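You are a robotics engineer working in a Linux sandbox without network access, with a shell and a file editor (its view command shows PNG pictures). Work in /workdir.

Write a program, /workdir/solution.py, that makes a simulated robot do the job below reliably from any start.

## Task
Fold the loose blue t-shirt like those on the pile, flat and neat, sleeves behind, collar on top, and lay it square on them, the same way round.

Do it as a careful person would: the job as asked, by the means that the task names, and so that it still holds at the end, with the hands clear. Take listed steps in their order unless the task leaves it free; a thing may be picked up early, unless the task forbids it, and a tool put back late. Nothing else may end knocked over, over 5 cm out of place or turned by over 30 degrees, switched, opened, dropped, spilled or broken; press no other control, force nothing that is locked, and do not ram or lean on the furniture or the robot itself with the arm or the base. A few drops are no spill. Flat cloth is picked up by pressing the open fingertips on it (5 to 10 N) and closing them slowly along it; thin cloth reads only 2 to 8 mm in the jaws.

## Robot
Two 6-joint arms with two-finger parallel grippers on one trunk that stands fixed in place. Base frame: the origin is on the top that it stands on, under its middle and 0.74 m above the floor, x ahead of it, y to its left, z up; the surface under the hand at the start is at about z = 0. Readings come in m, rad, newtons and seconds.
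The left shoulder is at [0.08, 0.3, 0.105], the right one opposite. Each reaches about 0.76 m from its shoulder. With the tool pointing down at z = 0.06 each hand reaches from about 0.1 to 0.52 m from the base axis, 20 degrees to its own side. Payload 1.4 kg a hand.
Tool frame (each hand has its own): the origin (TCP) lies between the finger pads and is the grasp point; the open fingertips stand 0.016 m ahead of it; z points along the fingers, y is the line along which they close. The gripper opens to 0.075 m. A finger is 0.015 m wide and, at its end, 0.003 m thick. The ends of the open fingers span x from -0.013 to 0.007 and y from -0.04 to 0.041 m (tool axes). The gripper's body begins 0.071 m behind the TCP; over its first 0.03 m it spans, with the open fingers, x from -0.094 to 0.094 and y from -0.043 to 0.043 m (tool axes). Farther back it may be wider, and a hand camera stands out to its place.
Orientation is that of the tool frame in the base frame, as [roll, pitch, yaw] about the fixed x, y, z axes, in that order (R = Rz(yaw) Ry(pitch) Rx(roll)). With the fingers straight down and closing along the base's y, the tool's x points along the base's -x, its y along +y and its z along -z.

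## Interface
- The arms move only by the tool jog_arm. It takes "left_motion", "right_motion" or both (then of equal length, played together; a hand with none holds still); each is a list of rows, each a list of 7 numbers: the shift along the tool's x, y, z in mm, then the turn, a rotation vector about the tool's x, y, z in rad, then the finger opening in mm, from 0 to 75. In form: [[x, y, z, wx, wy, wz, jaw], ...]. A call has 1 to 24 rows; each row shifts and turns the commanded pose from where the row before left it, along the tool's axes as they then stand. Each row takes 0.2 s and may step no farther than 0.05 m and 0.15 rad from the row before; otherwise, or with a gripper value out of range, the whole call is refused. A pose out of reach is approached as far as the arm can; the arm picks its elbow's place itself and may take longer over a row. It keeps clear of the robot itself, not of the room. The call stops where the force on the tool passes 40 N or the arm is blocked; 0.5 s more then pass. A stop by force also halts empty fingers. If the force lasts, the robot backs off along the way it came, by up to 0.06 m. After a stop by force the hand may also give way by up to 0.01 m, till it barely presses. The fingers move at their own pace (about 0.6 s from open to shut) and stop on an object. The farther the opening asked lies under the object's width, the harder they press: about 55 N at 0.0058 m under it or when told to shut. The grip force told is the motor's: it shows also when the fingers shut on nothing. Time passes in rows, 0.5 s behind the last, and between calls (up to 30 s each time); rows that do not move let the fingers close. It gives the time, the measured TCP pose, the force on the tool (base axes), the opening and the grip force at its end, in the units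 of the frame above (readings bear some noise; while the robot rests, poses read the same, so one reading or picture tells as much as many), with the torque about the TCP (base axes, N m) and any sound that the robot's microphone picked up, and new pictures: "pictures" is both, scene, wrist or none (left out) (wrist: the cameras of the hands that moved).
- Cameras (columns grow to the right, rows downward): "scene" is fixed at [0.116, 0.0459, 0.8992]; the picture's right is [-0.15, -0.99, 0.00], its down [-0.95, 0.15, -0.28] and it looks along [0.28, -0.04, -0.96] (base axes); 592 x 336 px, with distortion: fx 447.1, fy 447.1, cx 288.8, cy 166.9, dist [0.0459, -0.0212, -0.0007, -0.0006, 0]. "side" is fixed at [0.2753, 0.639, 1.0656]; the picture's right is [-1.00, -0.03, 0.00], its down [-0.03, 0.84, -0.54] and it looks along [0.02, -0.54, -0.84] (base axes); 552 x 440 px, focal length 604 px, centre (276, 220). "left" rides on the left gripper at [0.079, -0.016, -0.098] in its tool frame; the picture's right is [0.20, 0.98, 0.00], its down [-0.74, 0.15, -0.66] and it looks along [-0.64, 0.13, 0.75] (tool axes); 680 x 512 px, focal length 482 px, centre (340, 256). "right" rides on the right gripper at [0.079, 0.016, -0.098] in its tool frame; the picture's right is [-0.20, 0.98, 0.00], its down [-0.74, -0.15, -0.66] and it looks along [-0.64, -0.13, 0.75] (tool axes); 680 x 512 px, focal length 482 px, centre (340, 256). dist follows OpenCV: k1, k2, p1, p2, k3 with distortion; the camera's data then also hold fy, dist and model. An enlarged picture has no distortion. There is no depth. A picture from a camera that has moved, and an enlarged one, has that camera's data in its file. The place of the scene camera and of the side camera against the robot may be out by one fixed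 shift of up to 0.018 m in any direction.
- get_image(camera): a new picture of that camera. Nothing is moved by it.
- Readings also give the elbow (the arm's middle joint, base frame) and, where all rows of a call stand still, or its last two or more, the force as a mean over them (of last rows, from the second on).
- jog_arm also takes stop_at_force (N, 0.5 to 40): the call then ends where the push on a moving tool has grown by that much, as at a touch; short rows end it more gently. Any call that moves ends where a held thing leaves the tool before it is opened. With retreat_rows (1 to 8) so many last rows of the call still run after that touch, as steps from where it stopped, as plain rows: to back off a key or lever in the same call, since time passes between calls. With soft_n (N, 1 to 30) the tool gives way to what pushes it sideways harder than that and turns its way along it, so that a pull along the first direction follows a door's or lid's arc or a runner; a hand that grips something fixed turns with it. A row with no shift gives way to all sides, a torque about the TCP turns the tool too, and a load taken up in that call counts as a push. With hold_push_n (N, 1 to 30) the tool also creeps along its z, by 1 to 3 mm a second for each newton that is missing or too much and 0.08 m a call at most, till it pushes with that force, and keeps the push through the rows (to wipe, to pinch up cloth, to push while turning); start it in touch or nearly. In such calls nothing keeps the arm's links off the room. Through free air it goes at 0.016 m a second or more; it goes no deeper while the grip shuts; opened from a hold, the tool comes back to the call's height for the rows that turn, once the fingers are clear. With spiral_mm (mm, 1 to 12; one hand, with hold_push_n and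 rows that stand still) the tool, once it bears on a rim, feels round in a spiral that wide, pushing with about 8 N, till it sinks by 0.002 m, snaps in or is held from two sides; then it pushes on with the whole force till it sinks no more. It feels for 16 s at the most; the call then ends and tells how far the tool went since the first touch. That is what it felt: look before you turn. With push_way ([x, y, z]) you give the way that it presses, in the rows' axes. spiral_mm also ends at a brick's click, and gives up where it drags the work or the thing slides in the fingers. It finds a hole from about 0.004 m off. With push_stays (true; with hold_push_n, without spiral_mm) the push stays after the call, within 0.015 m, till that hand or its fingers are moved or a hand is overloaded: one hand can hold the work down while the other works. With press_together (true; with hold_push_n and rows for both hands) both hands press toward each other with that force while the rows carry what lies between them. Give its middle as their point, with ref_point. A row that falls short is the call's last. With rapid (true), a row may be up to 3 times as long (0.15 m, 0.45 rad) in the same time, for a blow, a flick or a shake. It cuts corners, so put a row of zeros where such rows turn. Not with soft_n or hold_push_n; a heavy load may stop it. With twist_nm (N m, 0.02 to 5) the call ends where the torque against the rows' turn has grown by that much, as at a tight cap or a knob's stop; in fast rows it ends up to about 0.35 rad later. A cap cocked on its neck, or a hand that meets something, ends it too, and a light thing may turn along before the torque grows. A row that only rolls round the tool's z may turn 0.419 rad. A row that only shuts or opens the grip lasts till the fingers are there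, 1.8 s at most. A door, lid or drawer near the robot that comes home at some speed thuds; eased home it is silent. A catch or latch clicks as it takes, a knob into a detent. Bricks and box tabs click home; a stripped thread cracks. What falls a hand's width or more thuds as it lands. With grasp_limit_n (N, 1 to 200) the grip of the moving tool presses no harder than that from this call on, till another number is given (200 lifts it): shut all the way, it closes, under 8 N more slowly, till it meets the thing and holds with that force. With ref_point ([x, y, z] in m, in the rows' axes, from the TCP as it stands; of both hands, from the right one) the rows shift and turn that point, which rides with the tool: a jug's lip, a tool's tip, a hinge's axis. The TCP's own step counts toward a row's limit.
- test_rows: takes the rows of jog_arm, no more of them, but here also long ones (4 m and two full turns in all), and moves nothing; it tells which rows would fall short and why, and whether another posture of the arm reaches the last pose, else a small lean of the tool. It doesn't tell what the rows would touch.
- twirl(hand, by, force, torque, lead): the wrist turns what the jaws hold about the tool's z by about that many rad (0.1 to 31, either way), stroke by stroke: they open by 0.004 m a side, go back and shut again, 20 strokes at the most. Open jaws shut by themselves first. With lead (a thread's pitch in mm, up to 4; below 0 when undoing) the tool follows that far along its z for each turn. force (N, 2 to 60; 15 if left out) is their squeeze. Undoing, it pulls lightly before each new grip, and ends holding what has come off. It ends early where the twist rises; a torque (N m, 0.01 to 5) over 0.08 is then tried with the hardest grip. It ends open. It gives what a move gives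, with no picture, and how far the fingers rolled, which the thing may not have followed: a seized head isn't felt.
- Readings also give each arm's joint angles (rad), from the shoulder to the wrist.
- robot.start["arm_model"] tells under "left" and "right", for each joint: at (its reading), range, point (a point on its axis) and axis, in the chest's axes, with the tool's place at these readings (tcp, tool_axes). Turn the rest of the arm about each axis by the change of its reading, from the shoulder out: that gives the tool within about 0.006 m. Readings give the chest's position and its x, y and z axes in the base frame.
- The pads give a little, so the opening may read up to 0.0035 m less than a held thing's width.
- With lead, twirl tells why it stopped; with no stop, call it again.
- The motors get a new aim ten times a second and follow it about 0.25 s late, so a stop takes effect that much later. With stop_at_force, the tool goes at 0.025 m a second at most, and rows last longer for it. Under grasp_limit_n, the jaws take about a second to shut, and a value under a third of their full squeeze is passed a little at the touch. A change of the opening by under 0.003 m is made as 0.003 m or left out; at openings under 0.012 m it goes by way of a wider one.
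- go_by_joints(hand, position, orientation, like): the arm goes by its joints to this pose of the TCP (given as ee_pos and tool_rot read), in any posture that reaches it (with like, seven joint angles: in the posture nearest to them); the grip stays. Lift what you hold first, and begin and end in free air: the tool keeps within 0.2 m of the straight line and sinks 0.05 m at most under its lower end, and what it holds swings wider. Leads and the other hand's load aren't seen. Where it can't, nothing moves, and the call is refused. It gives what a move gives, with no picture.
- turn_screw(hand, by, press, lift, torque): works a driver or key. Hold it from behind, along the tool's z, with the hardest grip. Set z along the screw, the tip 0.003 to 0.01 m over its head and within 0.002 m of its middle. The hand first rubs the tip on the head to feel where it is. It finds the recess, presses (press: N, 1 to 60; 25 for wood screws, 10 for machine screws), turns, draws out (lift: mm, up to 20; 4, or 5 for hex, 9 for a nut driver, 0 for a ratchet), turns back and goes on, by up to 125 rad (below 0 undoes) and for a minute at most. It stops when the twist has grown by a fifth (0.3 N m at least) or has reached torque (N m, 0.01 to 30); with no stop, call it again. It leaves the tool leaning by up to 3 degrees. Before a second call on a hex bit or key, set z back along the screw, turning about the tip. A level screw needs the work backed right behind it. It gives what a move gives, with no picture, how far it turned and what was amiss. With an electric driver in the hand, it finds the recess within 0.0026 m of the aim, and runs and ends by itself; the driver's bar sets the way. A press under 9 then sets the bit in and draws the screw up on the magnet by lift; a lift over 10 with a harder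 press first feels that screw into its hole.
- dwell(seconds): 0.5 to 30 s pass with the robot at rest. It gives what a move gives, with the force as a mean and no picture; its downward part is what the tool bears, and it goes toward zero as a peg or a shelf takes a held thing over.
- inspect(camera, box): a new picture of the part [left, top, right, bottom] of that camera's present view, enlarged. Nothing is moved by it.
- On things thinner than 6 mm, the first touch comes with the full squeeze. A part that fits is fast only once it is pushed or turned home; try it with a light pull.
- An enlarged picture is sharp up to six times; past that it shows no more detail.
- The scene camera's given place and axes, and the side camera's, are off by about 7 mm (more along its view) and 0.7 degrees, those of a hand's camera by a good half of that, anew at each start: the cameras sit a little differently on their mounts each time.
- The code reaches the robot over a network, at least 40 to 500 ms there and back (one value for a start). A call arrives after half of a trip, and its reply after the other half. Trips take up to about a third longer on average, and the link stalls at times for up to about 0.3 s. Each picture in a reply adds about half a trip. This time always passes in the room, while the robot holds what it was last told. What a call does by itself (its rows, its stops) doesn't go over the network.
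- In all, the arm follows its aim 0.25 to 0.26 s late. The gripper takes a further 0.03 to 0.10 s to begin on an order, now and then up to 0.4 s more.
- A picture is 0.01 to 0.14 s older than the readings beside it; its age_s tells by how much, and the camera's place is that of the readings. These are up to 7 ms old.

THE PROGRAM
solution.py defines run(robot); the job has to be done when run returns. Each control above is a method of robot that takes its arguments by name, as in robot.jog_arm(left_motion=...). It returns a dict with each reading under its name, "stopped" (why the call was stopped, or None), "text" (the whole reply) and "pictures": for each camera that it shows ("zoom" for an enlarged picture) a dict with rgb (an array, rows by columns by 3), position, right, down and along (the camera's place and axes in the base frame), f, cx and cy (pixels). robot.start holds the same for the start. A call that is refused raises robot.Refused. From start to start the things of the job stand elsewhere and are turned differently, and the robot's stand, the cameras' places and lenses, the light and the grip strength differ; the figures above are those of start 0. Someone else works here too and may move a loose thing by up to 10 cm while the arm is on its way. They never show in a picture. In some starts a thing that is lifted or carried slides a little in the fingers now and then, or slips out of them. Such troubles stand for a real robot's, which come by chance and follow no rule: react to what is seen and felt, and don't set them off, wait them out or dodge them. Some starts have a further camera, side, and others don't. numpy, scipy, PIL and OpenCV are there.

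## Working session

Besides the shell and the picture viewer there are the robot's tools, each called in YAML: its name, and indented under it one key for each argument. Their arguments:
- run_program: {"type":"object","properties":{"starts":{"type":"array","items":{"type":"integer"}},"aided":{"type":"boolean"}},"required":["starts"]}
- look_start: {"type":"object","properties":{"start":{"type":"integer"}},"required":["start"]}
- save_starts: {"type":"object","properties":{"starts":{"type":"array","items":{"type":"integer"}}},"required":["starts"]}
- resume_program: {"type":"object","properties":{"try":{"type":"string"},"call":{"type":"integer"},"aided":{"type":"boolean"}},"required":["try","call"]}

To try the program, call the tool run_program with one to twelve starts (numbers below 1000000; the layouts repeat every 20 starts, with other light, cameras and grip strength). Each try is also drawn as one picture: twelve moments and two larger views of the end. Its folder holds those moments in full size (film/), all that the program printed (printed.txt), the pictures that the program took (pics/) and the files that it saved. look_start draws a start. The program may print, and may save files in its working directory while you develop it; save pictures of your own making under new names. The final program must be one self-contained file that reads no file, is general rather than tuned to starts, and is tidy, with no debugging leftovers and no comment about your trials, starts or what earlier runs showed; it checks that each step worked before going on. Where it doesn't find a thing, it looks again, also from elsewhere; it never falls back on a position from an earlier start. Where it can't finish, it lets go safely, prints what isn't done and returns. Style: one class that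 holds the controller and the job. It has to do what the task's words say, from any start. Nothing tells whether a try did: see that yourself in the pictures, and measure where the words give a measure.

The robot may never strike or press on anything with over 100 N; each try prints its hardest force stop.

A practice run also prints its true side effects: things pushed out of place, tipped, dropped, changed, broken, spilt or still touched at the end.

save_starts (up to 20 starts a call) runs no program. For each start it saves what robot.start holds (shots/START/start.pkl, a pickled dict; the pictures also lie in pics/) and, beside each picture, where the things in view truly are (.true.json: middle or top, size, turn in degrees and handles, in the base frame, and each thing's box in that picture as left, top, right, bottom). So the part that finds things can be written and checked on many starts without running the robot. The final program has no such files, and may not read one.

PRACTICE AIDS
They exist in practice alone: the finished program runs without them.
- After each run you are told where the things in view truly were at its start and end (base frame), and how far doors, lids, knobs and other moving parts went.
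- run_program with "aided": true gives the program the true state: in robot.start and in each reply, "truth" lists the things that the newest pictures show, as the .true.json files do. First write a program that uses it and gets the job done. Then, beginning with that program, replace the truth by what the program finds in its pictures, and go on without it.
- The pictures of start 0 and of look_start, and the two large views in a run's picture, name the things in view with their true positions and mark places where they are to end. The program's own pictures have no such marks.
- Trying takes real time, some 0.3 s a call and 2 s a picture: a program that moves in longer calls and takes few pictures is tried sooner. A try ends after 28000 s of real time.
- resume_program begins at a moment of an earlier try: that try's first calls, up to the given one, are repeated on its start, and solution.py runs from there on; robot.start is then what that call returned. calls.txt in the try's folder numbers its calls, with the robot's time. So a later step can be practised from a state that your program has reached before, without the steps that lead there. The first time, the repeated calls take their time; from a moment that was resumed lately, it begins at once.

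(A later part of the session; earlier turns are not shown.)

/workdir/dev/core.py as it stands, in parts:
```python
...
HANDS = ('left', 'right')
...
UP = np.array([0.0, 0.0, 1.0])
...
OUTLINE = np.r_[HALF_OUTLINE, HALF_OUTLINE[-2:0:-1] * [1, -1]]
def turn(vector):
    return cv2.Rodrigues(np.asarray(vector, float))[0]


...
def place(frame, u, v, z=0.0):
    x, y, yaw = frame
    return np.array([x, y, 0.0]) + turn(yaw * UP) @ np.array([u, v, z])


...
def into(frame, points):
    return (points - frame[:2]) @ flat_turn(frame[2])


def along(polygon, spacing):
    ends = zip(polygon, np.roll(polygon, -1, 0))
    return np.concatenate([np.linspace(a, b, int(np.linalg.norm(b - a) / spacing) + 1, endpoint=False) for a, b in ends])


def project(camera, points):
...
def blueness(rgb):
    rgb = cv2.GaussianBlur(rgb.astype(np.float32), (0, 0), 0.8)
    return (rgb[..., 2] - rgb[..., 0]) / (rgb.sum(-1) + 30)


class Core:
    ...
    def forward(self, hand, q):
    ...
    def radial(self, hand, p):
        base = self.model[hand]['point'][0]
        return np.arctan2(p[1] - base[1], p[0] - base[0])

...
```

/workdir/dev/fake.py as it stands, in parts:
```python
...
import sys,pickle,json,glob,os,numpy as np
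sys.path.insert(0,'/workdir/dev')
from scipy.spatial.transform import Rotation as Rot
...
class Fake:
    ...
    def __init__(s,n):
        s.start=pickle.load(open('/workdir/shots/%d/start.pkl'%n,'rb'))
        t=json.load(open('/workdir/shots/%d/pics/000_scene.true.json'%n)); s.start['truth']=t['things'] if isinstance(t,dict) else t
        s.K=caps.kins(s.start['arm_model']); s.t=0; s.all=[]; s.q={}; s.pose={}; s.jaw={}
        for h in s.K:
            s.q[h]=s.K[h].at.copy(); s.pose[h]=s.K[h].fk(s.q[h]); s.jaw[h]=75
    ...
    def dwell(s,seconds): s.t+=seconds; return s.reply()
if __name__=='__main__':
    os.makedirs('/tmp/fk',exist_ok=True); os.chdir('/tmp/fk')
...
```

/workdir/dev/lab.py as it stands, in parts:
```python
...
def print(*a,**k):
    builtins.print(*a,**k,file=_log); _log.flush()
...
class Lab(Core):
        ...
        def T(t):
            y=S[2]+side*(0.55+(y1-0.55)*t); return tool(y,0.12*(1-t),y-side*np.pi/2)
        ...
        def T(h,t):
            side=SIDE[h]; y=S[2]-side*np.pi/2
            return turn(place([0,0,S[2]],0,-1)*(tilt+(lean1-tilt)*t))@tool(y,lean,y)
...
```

run_program:
  starts: [0,1,2,4,6,7]
  aided: true

```text
start 0: the program ran to its end; ended at 68 s after 26 calls; force stops 0; side effects: none; picture: runs/019_start0/film.png
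truly, at the start (base frame, m): blue t-shirt middle [0.364, 0.051, 0.002], its own corners (two of the hem, then the upper outer ends) [[0.141, -0.126, 0.002], [0.125, 0.207, 0.002], [0.467, 0.309, 0.003], [0.491, -0.195, 0.003]], the middle of its top edge [0.567, 0.061, 0.002], 100% lying open; folded blue t-shirt middle [0.236, 0.496, 0.031], turned -62.0 degrees; folded blue t-shirt middle [0.239, 0.484, 0.01], turned -64.0 degrees
truly, at the end (base frame, m): blue t-shirt middle [0.364, 0.051, 0.002], its own corners (two of the hem, then the upper outer ends) [[0.141, -0.126, 0.002], [0.125, 0.207, 0.002], [0.467, 0.309, 0.003], [0.491, -0.195, 0.003]], the middle of its top edge [0.567, 0.061, 0.002], 100% lying open; folded blue t-shirt middle [0.236, 0.496, 0.031], turned -62.0 degrees; folded blue t-shirt middle [0.239, 0.484, 0.01], turned -64.0 degrees

start 1: the program ran to its end; ended at 55 s after 26 calls; force stops 0; side effects: none; picture: runs/019_start1/film.png
truly, at the start (base frame, m): blue t-shirt middle [0.369, -0.043, 0.002], its own corners (two of the hem, then the upper outer ends) [[0.165, -0.242, 0.002], [0.115, 0.087, 0.002], [0.445, 0.224, 0.003], [0.52, -0.275, 0.003]], the middle of its top edge [0.57, -0.013, 0.002], 100% lying open; folded blue t-shirt middle [0.235, 0.492, 0.031], turned -84.0 degrees; folded blue t-shirt middle [0.237, 0.488, 0.01], turned -87.0 degrees
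truly, at the end (base frame, m): blue t-shirt middle [0.369, -0.043, 0.002], its own corners (two of the hem, then the upper outer ends) [[0.165, -0.242, 0.002], [0.115, 0.087, 0.002], [0.445, 0.224, 0.003], [0.52, -0.275, 0.003]], the middle of its top edge [0.57, -0.013, 0.002], 100% lying open; folded blue t-shirt middle [0.235, 0.492, 0.031], turned -84.0 degrees; folded blue t-shirt middle [0.237, 0.488, 0.01], turned -87.0 degrees

start 2: the program ran to its end; ended at 54 s after 26 calls; force stops 0; side effects: none; picture: runs/019_start2/film.png
truly, at the start (base frame, m): blue t-shirt middle [0.317, 0.018, 0.002], its own corners (two of the hem, then the upper outer ends) [[0.046, -0.072, 0.002], [0.145, 0.246, 0.002], [0.502, 0.225, 0.003], [0.351, -0.257, 0.003]], the middle of its top edge [0.51, -0.042, 0.002], 100% lying open; folded blue t-shirt middle [0.255, 0.529, 0.031], turned -62.0 degrees; folded blue t-shirt middle [0.257, 0.517, 0.01], turned -65.0 degrees
truly, at the end (base frame, m): blue t-shirt middle [0.317, 0.018, 0.002], its own corners (two of the hem, then the upper outer ends) [[0.046, -0.072, 0.002], [0.145, 0.246, 0.002], [0.502, 0.225, 0.003], [0.351, -0.257, 0.003]], the middle of its top edge [0.51, -0.042, 0.002], 100% lying open; folded blue t-shirt middle [0.255, 0.529, 0.031], turned -62.0 degrees; folded blue t-shirt middle [0.257, 0.517, 0.01], turned -65.0 degrees

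start 4: the program ran to its end; ended at 54 s after 26 calls; force stops 0; side effects: none; picture: runs/019_start4/film.png
truly, at the start (base frame, m): blue t-shirt middle [0.329, -0.058, 0.002], its own corners (two of the hem, then the upper outer ends) [[0.153, -0.283, 0.002], [0.06, 0.037, 0.002], [0.369, 0.216, 0.003], [0.509, -0.269, 0.003]], the middle of its top edge [0.524, -0.002, 0.002], 100% lying open; folded blue t-shirt middle [0.317, 0.372, 0.031], turned -115.0 degrees; folded blue t-shirt middle [0.31, 0.37, 0.01], turned -118.0 degrees
truly, at the end (base frame, m): blue t-shirt middle [0.329, -0.058, 0.002], its own corners (two of the hem, then the upper outer ends) [[0.153, -0.283, 0.002], [0.06, 0.037, 0.002], [0.369, 0.216, 0.003], [0.509, -0.269, 0.003]], the middle of its top edge [0.524, -0.002, 0.002], 100% lying open; folded blue t-shirt middle [0.317, 0.372, 0.031], turned -115.0 degrees; folded blue t-shirt middle [0.31, 0.37, 0.01], turned -118.0 degrees

start 6: the program ran to its end; ended at 57 s after 26 calls; force stops 0; side effects: none; picture: runs/019_start6/film.png
truly, at the start (base frame, m): blue t-shirt middle [0.337, -0.035, 0.002], its own corners (two of the hem, then the upper outer ends) [[0.08, -0.158, 0.002], [0.139, 0.17, 0.002], [0.495, 0.193, 0.003], [0.405, -0.304, 0.003]], the middle of its top edge [0.537, -0.071, 0.002], 100% lying open; folded blue t-shirt middle [0.297, 0.416, 0.031], turned -104.0 degrees; folded blue t-shirt middle [0.293, 0.407, 0.01], turned -107.0 degrees
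truly, at the end (base frame, m): blue t-shirt middle [0.337, -0.035, 0.002], its own corners (two of the hem, then the upper outer ends) [[0.08, -0.158, 0.002], [0.139, 0.17, 0.002], [0.495, 0.193, 0.003], [0.405, -0.304, 0.003]], the middle of its top edge [0.537, -0.071, 0.002], 100% lying open; folded blue t-shirt middle [0.297, 0.416, 0.031], turned -104.0 degrees; folded blue t-shirt middle [0.293, 0.407, 0.01], turned -107.0 degrees

start 7: the program ran to its end; ended at 57 s after 26 calls; force stops 0; side effects: none; picture: runs/019_start7/film.png
truly, at the start (base frame, m): blue t-shirt middle [0.378, 0.01, 0.002], its own corners (two of the hem, then the upper outer ends) [[0.202, -0.215, 0.002], [0.109, 0.105, 0.002], [0.418, 0.284, 0.003], [0.558, -0.201, 0.003]], the middle of its top edge [0.573, 0.066, 0.002], 100% lying open; folded blue t-shirt middle [0.24, 0.534, 0.031], turned -61.0 degrees; folded blue t-shirt middle [0.242, 0.523, 0.01], turned -64.0 degrees
truly, at the end (base frame, m): blue t-shirt middle [0.378, 0.01, 0.002], its own corners (two of the hem, then the upper outer ends) [[0.202, -0.215, 0.002], [0.109, 0.105, 0.002], [0.418, 0.284, 0.003], [0.558, -0.201, 0.003]], the middle of its top edge [0.573, 0.066, 0.002], 100% lying open; folded blue t-shirt middle [0.24, 0.534, 0.031], turned -61.0 degrees; folded blue t-shirt middle [0.242, 0.523, 0.01], turned -64.0 degrees
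```

```bash
cd /workdir; cat > tmp/v.py <<'E'
import sys,pickle; sys.path.insert(0,'dev')
from core import *
ims=[]
for k,idx in ((0,range(10)),(4,range(10,15))):
    d=pickle.load(open('runs/019_start%d/cal.pkl'%k,'rb')); S=d['S']
    P=np.array([place(S,u,v,0.002) for u,v in along(OUTLINE,0.008)])
    for i in idx:
        c=d['D'][i]['cam']; im=c['rgb'][...,::-1].copy()
        for x,y in project(c,P):
            if abs(x)<2000 and abs(y)<2000: cv2.circle(im,(int(x),int(y)),3,(0,0,255),-1)
        ims.append(cv2.resize(im,(320,241),interpolation=cv2.INTER_AREA))
cv2.imwrite('tmp/m.png',np.vstack([np.hstack(ims[i:i+5]) for i in (0,5,10)]))
print({k:v for k,v in c.items() if k!='rgb'})
E
python3 tmp/v.py
```

```text
{'position': array([ 0.3301, -0.1221,  0.2074]), 'right': array([0.1819, 0.9831, 0.024 ]), 'down': array([ 0.6309, -0.1354,  0.7639]), 'along': array([ 0.7543, -0.1237, -0.6448]), 'f': 481.8, 'cx': 340.0, 'cy': 256.0, 'age_s': 0.024}
```

View /workdir/tmp/m.png

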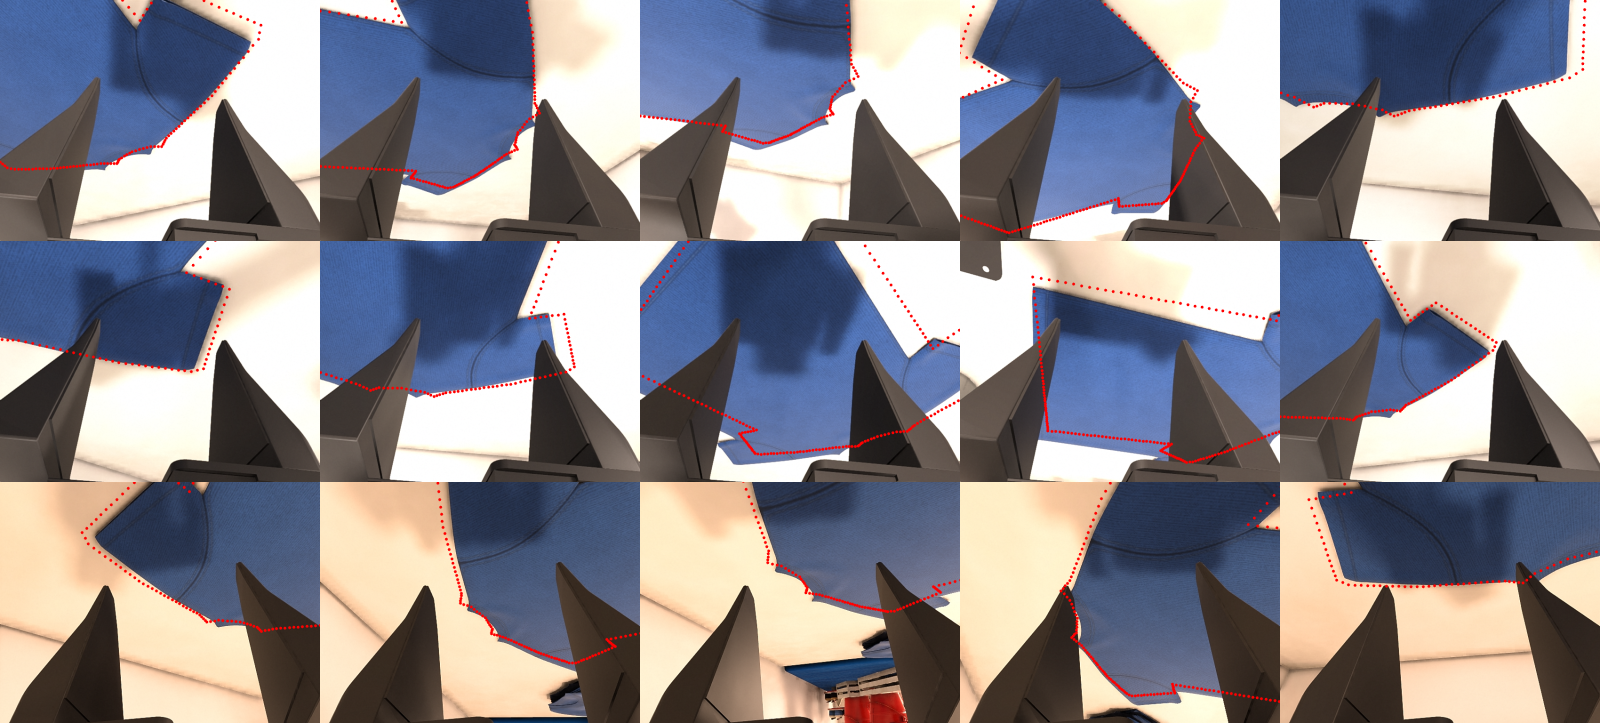

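```bash
cd /workdir; cat > dev/calfit.py <<'E'
import sys,pickle; sys.path.insert(0,'/workdir/dev')
from core import *
np.set_printoptions(precision=1,suppress=True,linewidth=200)
def edges(c):
    rgb=c['rgb']; b=blueness(rgb); m=(b>0.07).astype(np.uint8); m=cv2.morphologyEx(m,cv2.MORPH_OPEN,np.ones((5,5)))
    n,lab,st,_=cv2.connectedComponentsWithStats(m); m=(st[lab,4]>3000)&(lab>0)
    g=cv2.GaussianBlur(rgb[...,0].astype(np.float32),(0,0),0.8)
    bright=(g>0.55*np.percentile(g,90))&~m
    near=cv2.dilate(bright.astype(np.uint8),np.ones((7,7)))>0
    dark=cv2.dilate((cv2.erode((~m&~bright).astype(np.uint8),np.ones((7,7)))),np.ones((15,15)))>0
    e=m&(cv2.erode(m.astype(np.uint8),np.ones((3,3)))==0)&near&~dark
    y,x=np.nonzero(e); return np.c_[x+.5,y+.5][::6]
def ground(c,px,R=np.eye(3),t=np.zeros(3),z=0.002):
    d=(np.outer((px[:,0]-c['cx'])/c['f'],c['right'])+np.outer((px[:,1]-c['cy'])/c['f'],c['down'])+c['along'])@R.T
    o=c['position']+t; s=(z-o[2])/np.minimum(d[:,2],-1e-3); return o+d*s[:,None],s
O=along(OUTLINE,0.0005); tree=cKDTree(O); TN=np.roll(O,-1,0)-O; TN/=np.linalg.norm(TN,axis=1)[:,None]; NR=TN[:,::-1]*[1,-1]
def resid(S,P,s):
    w=into(S,P[:,:2]); i=tree.query(w)[1]; return ((w-O[i])*NR[i]).sum(1)/s*480*np.clip(0.25/s,0,1)
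if __name__=='__main__':
  for k in (0,1,2,4,6,7):
    d=pickle.load(open('/workdir/runs/019_start%d/cal.pkl'%k,'rb')); S=d['S']
    class Rb: start=pickle.load(open('/workdir/shots/%d/start.pkl'%k,'rb'))
    C=Core(Rb)
    for h in HANDS:
        V=[v for v in d['D'] if v['h']==h]
        for v in V:
            px=edges(v['cam']); P,s=ground(v['cam'],px); ok=(s<0.7)&(tree.query(into(S,P[:,:2]))[0]<0.02+0.1*s); v['px']=px[ok]
            v['J']=C.forward(h,v['q'])[2]
        def each(v,dp,dr,mount=np.zeros(6)):
            p,R=v['pose']; c=v['cam']; Q=turn(dr); t=p+dp+Q@(c['position']+R@mount[:3]-p)-c['position']
            return resid(S,*ground(c,v['px'],Q@turn(R@mount[3:]),t))
        print('start',k,h)
        if k in (0,4):
          for v in V:
            r=least_squares(lambda x:np.r_[each(v,x[:3],x[3:]),x[:3]*100,x[3:]*20],np.zeros(6),loss='soft_l1',f_scale=1.5,x_scale=[1,1,1,4,4,4]); R=v['pose'][1]
            print('   n%d'%len(v['px']),r.x[:3]*1000,np.degrees(r.x[3:]),'tool',R.T@r.x[:3]*1000,np.degrees(R.T@r.x[3:]),'res %.1f'%np.median(abs(r.fun)))
        def glob(x):
            o=[]
            for v in V:
                e=v['J']@x[:6]; o.append(each(v,e[:3],e[3:],x[6:]))
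            return np.concatenate(o+[x[:6]*100,x[6:9]*1500,x[9:]*800])
        r=least_squares(glob,np.zeros(12),loss='soft_l1',f_scale=1.5)
        print(' joints',np.degrees(r.x[:6]),'mount',r.x[6:9]*1000,np.degrees(r.x[9:]),'res %.1f p90 %.1f'%(np.median(abs(r.fun)),np.percentile(abs(r.fun),90)))
E
python3 dev/calfit.py
```

```text
start 0 left
   n143 [-79.6 255.5 -83.4] [  0.  -72.    1.2] tool [248.8 121.3  43.9] [-51.2 -50.2   7.2] res 0.0
   n178 [-4.3  6.3 -0.4] [1.5 1.8 3.8] tool [ 6.3 -4.2 -1.1] [ 1.1  1.8 -4. ] res 0.7
   n119 [-5.5  9.8  3.6] [2.5 3.2 4.2] tool [ 7.1 -5.5 -7.7] [ 1.1  2.6 -5.1] res 0.6
   n202 [-2.7 12.  -6.8] [0.6 3.4 3.9] tool [ 9.5 -9.3  4.6] [ 2.9 -0.5 -4.2] res 1.2
   n138 [1.  7.3 0.6] [1.5 1.2 2.8] tool [-1.   7.3 -0.5] [-1.9  1.2 -2.5] res 0.6
   n133 [ -4.9 400.  258.7] [-101.9   90.9  -15.4] tool [-206.9  343.5 -257.3] [ 47.1 128.9   6.4] res 0.3
   n124 [1.9 6.4 0.6] [2.3 1.1 3.7] tool [-2.   6.4 -0.4] [-2.7  1.1 -3.4] res 0.5
   n211 [ 161.8  -35.6 -206.5] [-2.9  2.7 -5.9] tool [-108.9  104.2  217.6] [ 4.5 -0.5  5.5] res 0.0
   n173 [-310.3    2.3  -98. ] [ 113.  -120.2  -55.4] tool [  22.  -309.6   98. ] [-117.4  109.5   67.2] res 0.0
   n125 [-4.7  2.9  3.4] [1.4 1.9 3.1] tool [ 5.1  0.3 -3.9] [-0.6  2.4 -3. ] res 0.4
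 joints [-0.1 -0.7  1.1  0.6  1.9  5.1] mount [ 1.4  1.4 -0.9] [-0.6  0.1  1.1] res 2.9 p90 9.9
start 0 right
   n126 [-386.4   -2.1 -174.1] [-0.  92.6 47.1] tool [297.  274.3 127.2] [-73.   64.9 -35.4] res 0.0
   n150 [-162.3 -292.1 -241.6] [-81.7   0.2  68. ] tool [336.2 178.3 158.8] [-13.7  74.3 -74.8] res 0.0
   n74 [-590.6    6.6 -108.2] [-9.2 76.2 30.7] tool [ 32.4 593.2  87.3] [-82.    7.9   6.3] res 0.0
   n174 [ -1.3 -16.3 -19.2] [-1.3  6.2 -0.9] tool [14.8 12.3 16.4] [-5.9 -1.7  1.6] res 0.9
   n113 [-387.    82.9 -180.9] [-57.4 116.3 116.7] tool [424.6  70.   64.5] [  22.1  127.5 -117. ] res 0.0
   n131 [-397.8   68.4  136.7] [-110.   111.6   52.1] tool [ 371.9 -122.4 -168.3] [145.5  48.4 -61.3] res 0.5
   n101 [-350.1 -638.7    4.3] [-82.1 124.7   6. ] tool [ 349.9 -637.3  -43.8] [ 80.6 125.  -14.2] res 0.4
   n146 [ 203.5 -396.3 -202. ] [-53.7  47.6 128.1] tool [ 194.9 -409.9  182.3] [ -14.2   72.6 -126.8] res 0.0
   n50 [-165.5 -719.6 -176.6] [-96.2  48.9 -67.3] tool [736.3 148.1 111.3] [-40.4  96.3  72.5] res 0.0
   n131 [ 0.1 -9.7 -2.3] [-1.   6.5  0.5] tool [ 4.8 -8.6  1.8] [-2.4  6.1 -0.3] res 0.3
 joints [-2.4  2.8 -4.8  6.9 -1.3 -1.2] mount [-3.6  0.  10. ] [ 0.1  0.7 -0. ] res 3.1 p90 16.8
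start 1 left
 joints [-2.   0.4  1.9  0.1 -1.6  0.3] mount [-9.2  0.7  0.2] [-0.5  0.4 -0. ] res 3.2 p90 10.1
start 1 right
 joints [ 0.4  0.2  3.3 -3.3  1.4  0.6] mount [ -1.7   0.6 -11. ] [ 0.8  0.1 -0.1] res 1.5 p90 4.9
start 2 left
 joints [ 0.4  1.   3.4 -4.9  0.7  5.4] mount [  6.7  -7.3 -28.6] [-2.1 -0.8 -0. ] res 2.0 p90 7.7
start 2 right
 joints [-0.2  0.4  1.3 -1.2 -0.9  2. ] mount [-7.5  4.6 -4.1] [ 1.  -0.3 -0. ] res 2.6 p90 8.4
start 4 left
   n135 [-0.2 -2.3  0.1] [-3.3 -0.3  1.2] tool [-1.5 -1.7  0.1] [ 1.8 -2.6 -1.5] res 0.6
   n155 [-2.5 -5.6 -3.2] [-3.4 -0.6  1.8] tool [-4.9 -2.9  4. ] [-0.9 -3.3 -1.9] res 0.6
   n115 [-10.4   6.3  15.7] [-0.9 -0.3  2.5] tool [ -1.2 -10.2 -17. ] [-1.4 -0.8 -2.1] res 0.7
   n201 [  1.2  -1.2 141.2] [ -2.2 118.4   1.8] tool [ -10.    27.1 -138.2] [101.1 -58.6 -19.6] res 0.3
   n126 [ -1.8 -11.7  10.3] [-1.4  1.4  3.1] tool [ -0.1 -11.7 -10.5] [ 0.9  1.4 -3.3] res 0.5
   n105 [  0.1  -0.1 218. ] [-135.9    3.2   -8.9] tool [ -17.5   -7.7 -217.2] [118.8  66.6  -2.9] res 0.4
   n151 [100.5 -18.7 520.7] [-93.5 107.9  -0. ] tool [-157.1  -24.  -506.3] [ 93.1 107.6 -11.4] res 0.2
   n133 [-8.  -7.8 -0.3] [-2.   0.8  2.5] tool [ -1.  -11.1   0.4] [ 1.7 -1.1 -2.6] res 0.7
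   n167 [  0.   73.8 537.6] [-40.1  89.  -63.8] tool [  19.7   -2.2 -542.2] [ 95.9 -37.4  54.7] res 0.1
   n133 [ -6.8 -16.2 -12.3] [-2.  -3.   2.3] tool [ -0.8 -17.6  12.2] [ 0.  -3.6 -2.3] res 0.7
 joints [-0.5 -0.7  3.7 -4.3 -2.4  1.2] mount [ -2.5   1.2 -13.6] [-0.1  0.  -0. ] res 1.4 p90 4.1
start 4 right
   n81 [ 0.3 -4.7 -5. ] [-2.8 -2.8 -1.1] tool [ 3.9 -3.5  4.5] [4.1 0.1 0.4] res 0.5
   n76 [ -1.6 -24.5   4.5] [-0.5 -1.9 -0.9] tool [23.2  0.6 -9.3] [2.1 0.5 0.5] res 0.5
   n50 [ 9.2 -7.2 -4.7] [-0.9  1.8 -0.9] tool [ 8.5 -9.3  1. ] [-1.2  0.9  1.6] res 0.5
   n90 [ 549.3  213.3 -156.2] [ 0.4 34.2 47.3] tool [ 103.  -547.7  247.1] [-32.6 -25.  -41.5] res 0.0
   n126 [ 6.  -4.  -1.2] [-2.7  0.9 -0.7] tool [-5.6 -4.1  2.1] [2.8 1.  0.3] res 0.5
   n151 [ -5.4  -8.5 -10.5] [-2.2 -2.5  1.5] tool [  1.4 -10.4  10.1] [ 0.7 -3.2 -1.6] res 0.6
   n117 [  41.9 -827.7  221.3] [-87.8 -19.4 -33.1] tool [ -63.8 -829.  -210.8] [ 90.5 -19.4  24.8] res 0.3
   n102 [ 2.9 -9.3 -7.3] [-1.9 -2.3 -0.8] tool [ 6.1 -8.2  6.6] [3.1 0.  0.5] res 0.3
   n155 [ -69.3 -270.7 -151.8] [-103.4 -140.4  123.5] tool [286.9  60.3 123.3] [ 130.1   99.6 -137.2] res 0.0
   n88 [  -0.3 -392.7 -136. ] [ 47.8 -17.4  77.2] tool [ 206.4 -340.5  119.1] [-41.2 -39.6 -72.7] res 0.0
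 joints [ 0.8  0.2  1.9 -2.   2.1  0.9] mount [ 1.3 -6.3 -6.6] [ 0.4 -0.2  0. ] res 1.4 p90 4.4
start 6 left
 joints [ 0.9  1.5  1.  -4.2 -1.2  0.2] mount [  0.6  -5.7 -15.2] [-0.6 -1.1  0. ] res 3.8 p90 12.0
start 6 right
 joints [ 0.5 -0.2  3.5 -4.8  0.4  1.3] mount [  3.5   3.3 -22.5] [ 0.6 -0.6  0. ] res 2.2 p90 5.5
start 7 left
 joints [-1.1  0.9 -1.   2.5  0.7 -0.5] mount [-2.4 -1.5  3.1] [0.2 0.2 0.1] res 2.5 p90 10.1
start 7 right
 joints [-1.   0.3  3.1 -2.5 -1.7  4.4] mount [ -1.6  -3.6 -16.4] [ 0.8 -0.2  0.1] res 1.3 p90 3.8
```

```bash
cd /workdir; python3 - <<'E'
s=open('dev/calfit.py').read()
s=s[:s.index("def resid")]+'''def resid(S,P,w):
    u=into(S,P[:,:2]); i=tree.query(u)[1]; return ((u-O[i])*NR[i]).sum(1)*w
def load(k):
    d=pickle.load(open('/workdir/runs/019_start%d/cal.pkl'%k,'rb')); S=d['S']
    class Rb: start=pickle.load(open('/workdir/shots/%d/start.pkl'%k,'rb'))
    C=Core(Rb)
    for v in d['D']:
        px=edges(v['cam']); P,s=ground(v['cam'],px); ok=(s<0.7)&(tree.query(into(S,P[:,:2]))[0]<0.025+0.12*s); v['px']=px[ok]; v['w']=480/s[ok]*np.clip(0.25/s[ok],0,1)
        v['J']=C.forward(v['h'],v['q'])[2]; v['rad']=C.radial(v['h'],v['pose'][0])
    return d,S
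def each(S,v,dp,dr,mount=np.zeros(6)):
    p,R=v['pose']; c=v['cam']; Q=turn(dr); t=p+dp+Q@(c['position']+R@mount[:3]-p)-c['position']
    return resid(S,ground(c,v['px'],Q@turn(R@mount[3:]),t)[0],v['w'])
def solve(f,n):
    x=np.zeros(n)
    for fs in (10,4,1.5): r=least_squares(f,x,loss='cauchy',f_scale=fs,x_scale=0.01); x=r.x
    return r
if __name__=='__main__':
  for k in (0,1,2,4,6,7):
    d,S=load(k)
    for h in HANDS:
        V=[v for v in d['D'] if v['h']==h]; print('start',k,h)
        def m_base(x,v): return x[:3],x[3:6]
        def m_yaw(x,v): Z=turn(v['rad']*UP); return Z@x[:3],Z@x[3:6]
        def m_joint(x,v): e=v['J']@x[:6]; return e[:3],e[3:]
        def m_jrot(x,v): e=v['J']@x[:6]; return x[6:9],e[3:]
        def m_jb(x,v): e=v['J']@x[:6]; return e[:3]+x[6:9],e[3:]
        for m,n in ((m_base,6),(m_yaw,6),(m_joint,6),(m_jrot,9),(m_jb,9)):
            r=solve(lambda x:np.concatenate([each(S,v,*m(x,v),x[n:]) for v in V]+[x[:n]*30,x[n:n+3]*400,x[n+3:]*200]),n+6)
            sc=np.r_[[1000]*3,[57.3]*3] if m in(m_base,m_yaw) else np.r_[[57.3]*6,[1000]*(n-6)]
            print('  %-8s res %.2f p90 %.1f'%(m.__name__,np.median(abs(r.fun)),np.percentile(abs(r.fun),90)),r.x[:n]*sc,'mount',r.x[n:n+3]*1000,np.degrees(r.x[n+3:]))
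'''
open('dev/calfit.py','w').write(s)
E
time python3 dev/calfit.py
```

```text
start 0 left
  m_base   res 2.15 p90 10.7 [ 2.9  9.1 -3.2  2.9  2.1 -2.8] mount [ -1.5 -21.8   1.3] [-1.8 -1.  -7.4]
  m_yaw    res 1.69 p90 7.6 [ 0.3  9.3  5.6  1.6  2.9 -0.5] mount [ -0.  -17.4   6.7] [-1.8 -0.2 -4.7]
  m_joint  res 1.53 p90 7.7 [  0.8  -0.2   2.2  -1.9   3.9 141. ] mount [-185.9    7.5   -9.2] [ -0.9  -2.4 136. ]
  m_jrot   res 1.68 p90 7.8 [-0.7  1.1  1.1  1.1  2.   3.7  3.3  9.4 -2.6] mount [  2.6 -11.2   3.4] [-1.7 -1.2  0.2]
  m_jb     res 0.96 p90 3.6 [  0.2  -0.2   3.1   0.3   1.  -22.7  16.6   2.7   7.6] mount [-24.4 -58.1  -5.8] [ -1.   -0.1 -26.5]
start 0 right
  m_base   res 2.73 p90 16.9 [  4.6 -16.9  -6.1  -3.8   6.    5.7] mount [-3.8 20.6 17.4] [ 2.2 -1.6  7.3]
  m_yaw    res 2.24 p90 13.0 [ -4.6 -14.2   8.    0.7   5.    6.4] mount [-4.7 18.4 13.9] [1.8 1.6 6.7]
  m_joint  res 1.58 p90 20.1 [-2.7  3.8 -4.9  6.7 -1.9 -2.1] mount [-5.8 -0.   2.8] [ 0.2  1.  -0. ]
  m_jrot   res 2.10 p90 12.4 [  6.2   2.2   2.2   2.2   0.2   7.5   4.9 -16.7  -0.7] mount [-1.5 11.6 14. ] [2.2 0.1 0.1]
  m_jb     res 1.27 p90 6.6 [  0.7   0.4   5.6   0.9  -0.8  11.   29.1 -10.7   1.9] mount [ -1.6 -11.6 -16.5] [ 1.6  0.4 -9.4]
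start 1 left
  m_base   res 2.40 p90 12.3 [ 3.7 11.3 12.1  1.1  4.2 -0.4] mount [-6.3 -9.3 31.1] [-2.  -1.1 -2.3]
  m_yaw    res 1.44 p90 7.7 [-1.7 10.7 18.9 -1.2  3.6  1.5] mount [-0.7 -2.7 29.2] [-0.7 -0.2  0.4]
  m_joint  res 2.18 p90 11.3 [-2.2  1.6  0.7  0.7 -2.  -0.7] mount [-9.7  3.  -2.5] [ 0.   0.3 -0.2]
  m_jrot   res 1.65 p90 9.5 [-2.3  1.3  1.3  1.3 -0.9 -0.8  3.   9.1  0.1] mount [-1.8 -2.8 14.6] [-0.9 -1.2  0.4]
  m_jb     res 1.20 p90 4.5 [-0.8  0.1  2.9  0.6 -1.8  1.3 15.4  1.2 -5.7] mount [ -4.8   1.  -12.1] [-0.7  0.2  1. ]
start 1 right
  m_base   res 1.56 p90 6.0 [  3.1  -1.6 -11.7  -1.3  -0.2   3.5] mount [-2.3  7.  -8.6] [1.  0.3 3.7]
  m_yaw    res 1.62 p90 6.4 [  2.3  -2.4 -11.   -1.2   0.4   3. ] mount [-2.9  7.  -6.7] [1.4 0.3 3.2]
  m_joint  res 1.44 p90 4.2 [ 0.5  0.3  4.  -4.1  1.6 44.2] mount [-33.1 -80.2 -14. ] [  1.1  -0.5 -43.5]
  m_jrot   res 1.51 p90 6.2 [  2.8   0.2   0.2   0.2   1.1   2.9   4.4  -2.3 -13.2] mount [-1.8  4.4 -9.7] [1.3 0.3 0.1]
  m_jb     res 1.17 p90 4.3 [ 0.6  0.1  3.6 -2.6  1.4  0.7  6.2  1.1 -1.4] mount [  0.2   2.4 -13.4] [ 1.1 -0.2 -0. ]
start 2 left
  m_base   res 2.49 p90 8.6 [  4.5   0.6 -22.2  -1.2  -2.   -3.6] mount [ -4.  -21.6 -28.9] [-2.5  0.6 -8. ]
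  m_yaw    res 1.94 p90 8.2 [  5.6  -1.3 -25.8   0.6  -1.5  -1.7] mount [  4.3 -19.8 -33.1] [-2.2 -0.8 -6.6]
  m_joint  res 1.79 p90 8.8 [ 0.6  0.8  3.3 -4.8  0.9  5.7] mount [  8.   -8.9 -25.4] [-2.4 -1.1 -0. ]
  m_jrot   res 1.90 p90 8.3 [  2.6  -0.8  -0.8  -0.8   0.4   7.1   1.2  -3.8 -21. ] mount [  4.5  -6.1 -28.3] [-1.8 -0.1 -0.1]
  m_jb     res 1.69 p90 8.2 [  0.4   0.6   1.3  -3.3   1.1   5.5  -4.6  -2.  -10.2] mount [  8.1  -3.7 -27.9] [-1.6 -0.9 -0. ]
start 2 right
  m_base   res 2.35 p90 7.7 [ 3.1  0.5 -2.5  0.8  1.2  5.7] mount [-11.8  19.   -2.8] [1.8 0.5 7.4]
  m_yaw    res 1.80 p90 9.4 [ 0.4 -0.7 -7.5  1.1  0.3  3.6] mount [-10.6  14.7  -3.3] [ 1.2 -0.2  5.7]
  m_joint  res 2.49 p90 9.5 [-0.3  0.2  1.6 -1.4 -1.   2.2] mount [-8.3  5.5 -3.2] [ 1.2 -0.3 -0.1]
  m_jrot   res 2.25 p90 7.4 [   7.5   -0.6   -0.6   -0.6   -1.2 -110.4    1.    -4.3    6.1] mount [-135.5   32.1    8.7] [  1.2   1.6 120. ]
  m_jb     res 1.84 p90 9.9 [ 0.5  0.6  5.3 -5.2 -1.   3.1  3.8 -4.6 14.3] mount [-6.9  4.9 -5. ] [ 1.  -1.  -0.1]
start 4 left
  m_base   res 1.79 p90 8.1 [ 1.   1.4  4.7 -3.6  0.7  1.7] mount [-4.4 -0.6 -0.2] [0.3 0.9 0.1]
  m_yaw    res 1.34 p90 5.3 [ 0.1 -1.2 -2.7 -2.5 -1.6  0.2] mount [-3.8 -1.9 -3.2] [ 0.1  0.  -1.3]
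  m_joint  res 1.47 p90 4.7 [-0.5 -0.6  4.2 -4.8 -2.4  1.6] mount [ -2.6   2.3 -16.1] [-0.  -0.   0.3]
  m_jrot   res 1.27 p90 5.1 [ 0.  -0.6 -0.6 -0.6 -2.7  1.9 -0.2 -0.6 -0.5] mount [-3.5 -0.5 -1.4] [-0.1  0.2  0.1]
  m_jb     res 1.21 p90 4.4 [-0.1 -0.1  4.3 -5.7 -2.3  1.7 -2.2  4.7  5.7] mount [ -3.8   0.3 -12.6] [-0.3  0.  -0.1]
start 4 right
  m_base   res 1.45 p90 5.6 [  2.   -3.7 -13.5  -1.4  -0.6   2.9] mount [  0.5   4.  -11.3] [ 1.3 -0.1  3.5]
  m_yaw    res 1.45 p90 5.6 [  0.3  -3.8 -10.5  -1.4  -0.1   3. ] mount [ 0.8  2.8 -5.7] [ 1.4 -0.3  3.6]
  m_joint  res 1.28 p90 4.4 [ 0.7  0.3  2.1 -2.2  2.1  1. ] mount [ 1.4 -6.7 -6.9] [ 0.3 -0.4 -0.1]
  m_jrot   res 1.24 p90 5.8 [  4.2   0.3   0.3   0.3   1.4   4.7   6.   -3.5 -17.2] mount [  1.7   2.9 -14.9] [ 2.  -0.3 -0. ]
  m_jb     res 0.92 p90 3.5 [ 1.  -0.1  3.7 -2.6  1.9  1.1  7.4  0.4  4.9] mount [ 3.  -2.8 -7.1] [ 1.  -0.7  0. ]
start 6 left
  m_base   res 2.86 p90 17.1 [  8.7 -21.4 -67.9  -2.2  -1.1   7.5] mount [ -4.3  29.9 -65.1] [ 3.  -1.6  9.1]
  m_yaw    res 2.43 p90 9.6 [  7.5  -9.5 -26.4  -1.3  -4.   -2.5] mount [ -3.6  -0.1 -24.1] [-0.3 -0.9 -0.4]
  m_joint  res 4.20 p90 12.1 [ 1.   1.4  1.  -4.2 -1.   0.4] mount [  2.8  -5.5 -11.8] [-0.6 -1.6  0.2]
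  m_jrot   res 2.02 p90 7.6 [  14.8   -1.    -1.    -1.     6.6 -155.2   -4.1   -7.9   31.5] mount [-159.1   19.2   35.1] [  -1.8    0.9 -168.9]
  m_jb     res 1.79 p90 7.9 [ -0.6   0.8   1.6  -6.2  -0.8  -0.2 -17.2  -2.4  -8.8] mount [ -0.5  -4.9 -18.7] [-0.6 -0.8  0.2]
start 6 right
  m_base   res 2.30 p90 9.7 [  5.2   2.1 -17.    0.9  -1.1  -0.9] mount [  3.4  -0.7 -26.2] [ 0.1 -0.5 -0.9]
  m_yaw    res 1.86 p90 6.8 [  3.9   0.2 -14.2  -0.   -1.9   4.2] mount [ -0.6  11.3 -22.4] [ 1.1 -0.2  5.1]
  m_joint  res 2.05 p90 6.9 [ 0.3 -0.3  3.  -4.1  0.3  1. ] mount [  4.7   3.4 -18.8] [ 0.6 -0.9  0. ]
  m_jrot   res 1.67 p90 6.1 [   7.9   -0.5   -0.5   -0.5    2.5 -131.3    1.2    0.3    6.9] mount [-154.3   20.2    0.8] [  1.2   1.  139.9]
  m_jb     res 1.57 p90 7.6 [ 0.8  0.4  5.6 -8.1  0.6  2.3 -6.7 -4.3 14.6] mount [  1.3   3.2 -19.9] [ 0.6 -0.2  0.2]
start 7 left
  m_base   res 2.16 p90 12.3 [ 0.7  8.2  7.2  2.8  2.4 -1.9] mount [ 2.1 -8.4 12.4] [-0.3 -0.9 -1.9]
  m_yaw    res 1.44 p90 8.3 [-2.9  9.1  8.6  1.   2.9 -0.3] mount [-0.4 -4.7 12.7] [-0.1  0.3 -0.4]
  m_joint  res 1.74 p90 10.3 [-0.8  1.2 -2.   3.3  1.7 64.9] mount [-75.4  96.4   6. ] [-0.2  0.3 65.4]
  m_jrot   res 1.84 p90 9.2 [0.6 1.1 1.1 1.1 1.3 0.7 1.1 8.9 4.1] mount [ 0.7 -6.7 10. ] [-0.5 -0.3  0. ]
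  m_jb     res 1.07 p90 3.0 [ 0.1 -0.4  4.7 -1.1  0.7 -0.2 15.7  1.  -0.9] mount [ -0.4  -3.8 -19.9] [0.  0.5 0. ]
start 7 right
  m_base   res 1.37 p90 5.0 [ 1.2 -4.1 -5.8  1.4  1.7 -2.8] mount [-3.5  4.9 -9. ] [0.6 0.3 2.4]
  m_yaw    res 1.17 p90 4.7 [-0.7 -4.2 -6.6  1.9  0.8 -2.8] mount [ -3.6   4.3 -10.2] [0.4 0.3 2.5]
  m_joint  res 1.14 p90 4.1 [-1.   0.4  2.7 -2.2 -1.7  4.3] mount [ -2.8  -3.2 -16.6] [0.8 0.  0.2]
  m_jrot   res 1.02 p90 4.2 [-2.9  0.6  0.6  0.6 -1.4 65.4  0.5 -5.5  4.1] mount [-28.2 -76.5   1. ] [  0.7  -0.1 -63. ]
  m_jb     res 0.95 p90 3.9 [-0.5  0.3  2.8 -2.4 -1.9  4.7  1.9 -4.9  0.7] mount [ -2.2  -2.6 -15.8] [0.9 0.  0.1]
real	1m24.733s
user	2m44.274s
sys	0m0.470s
```

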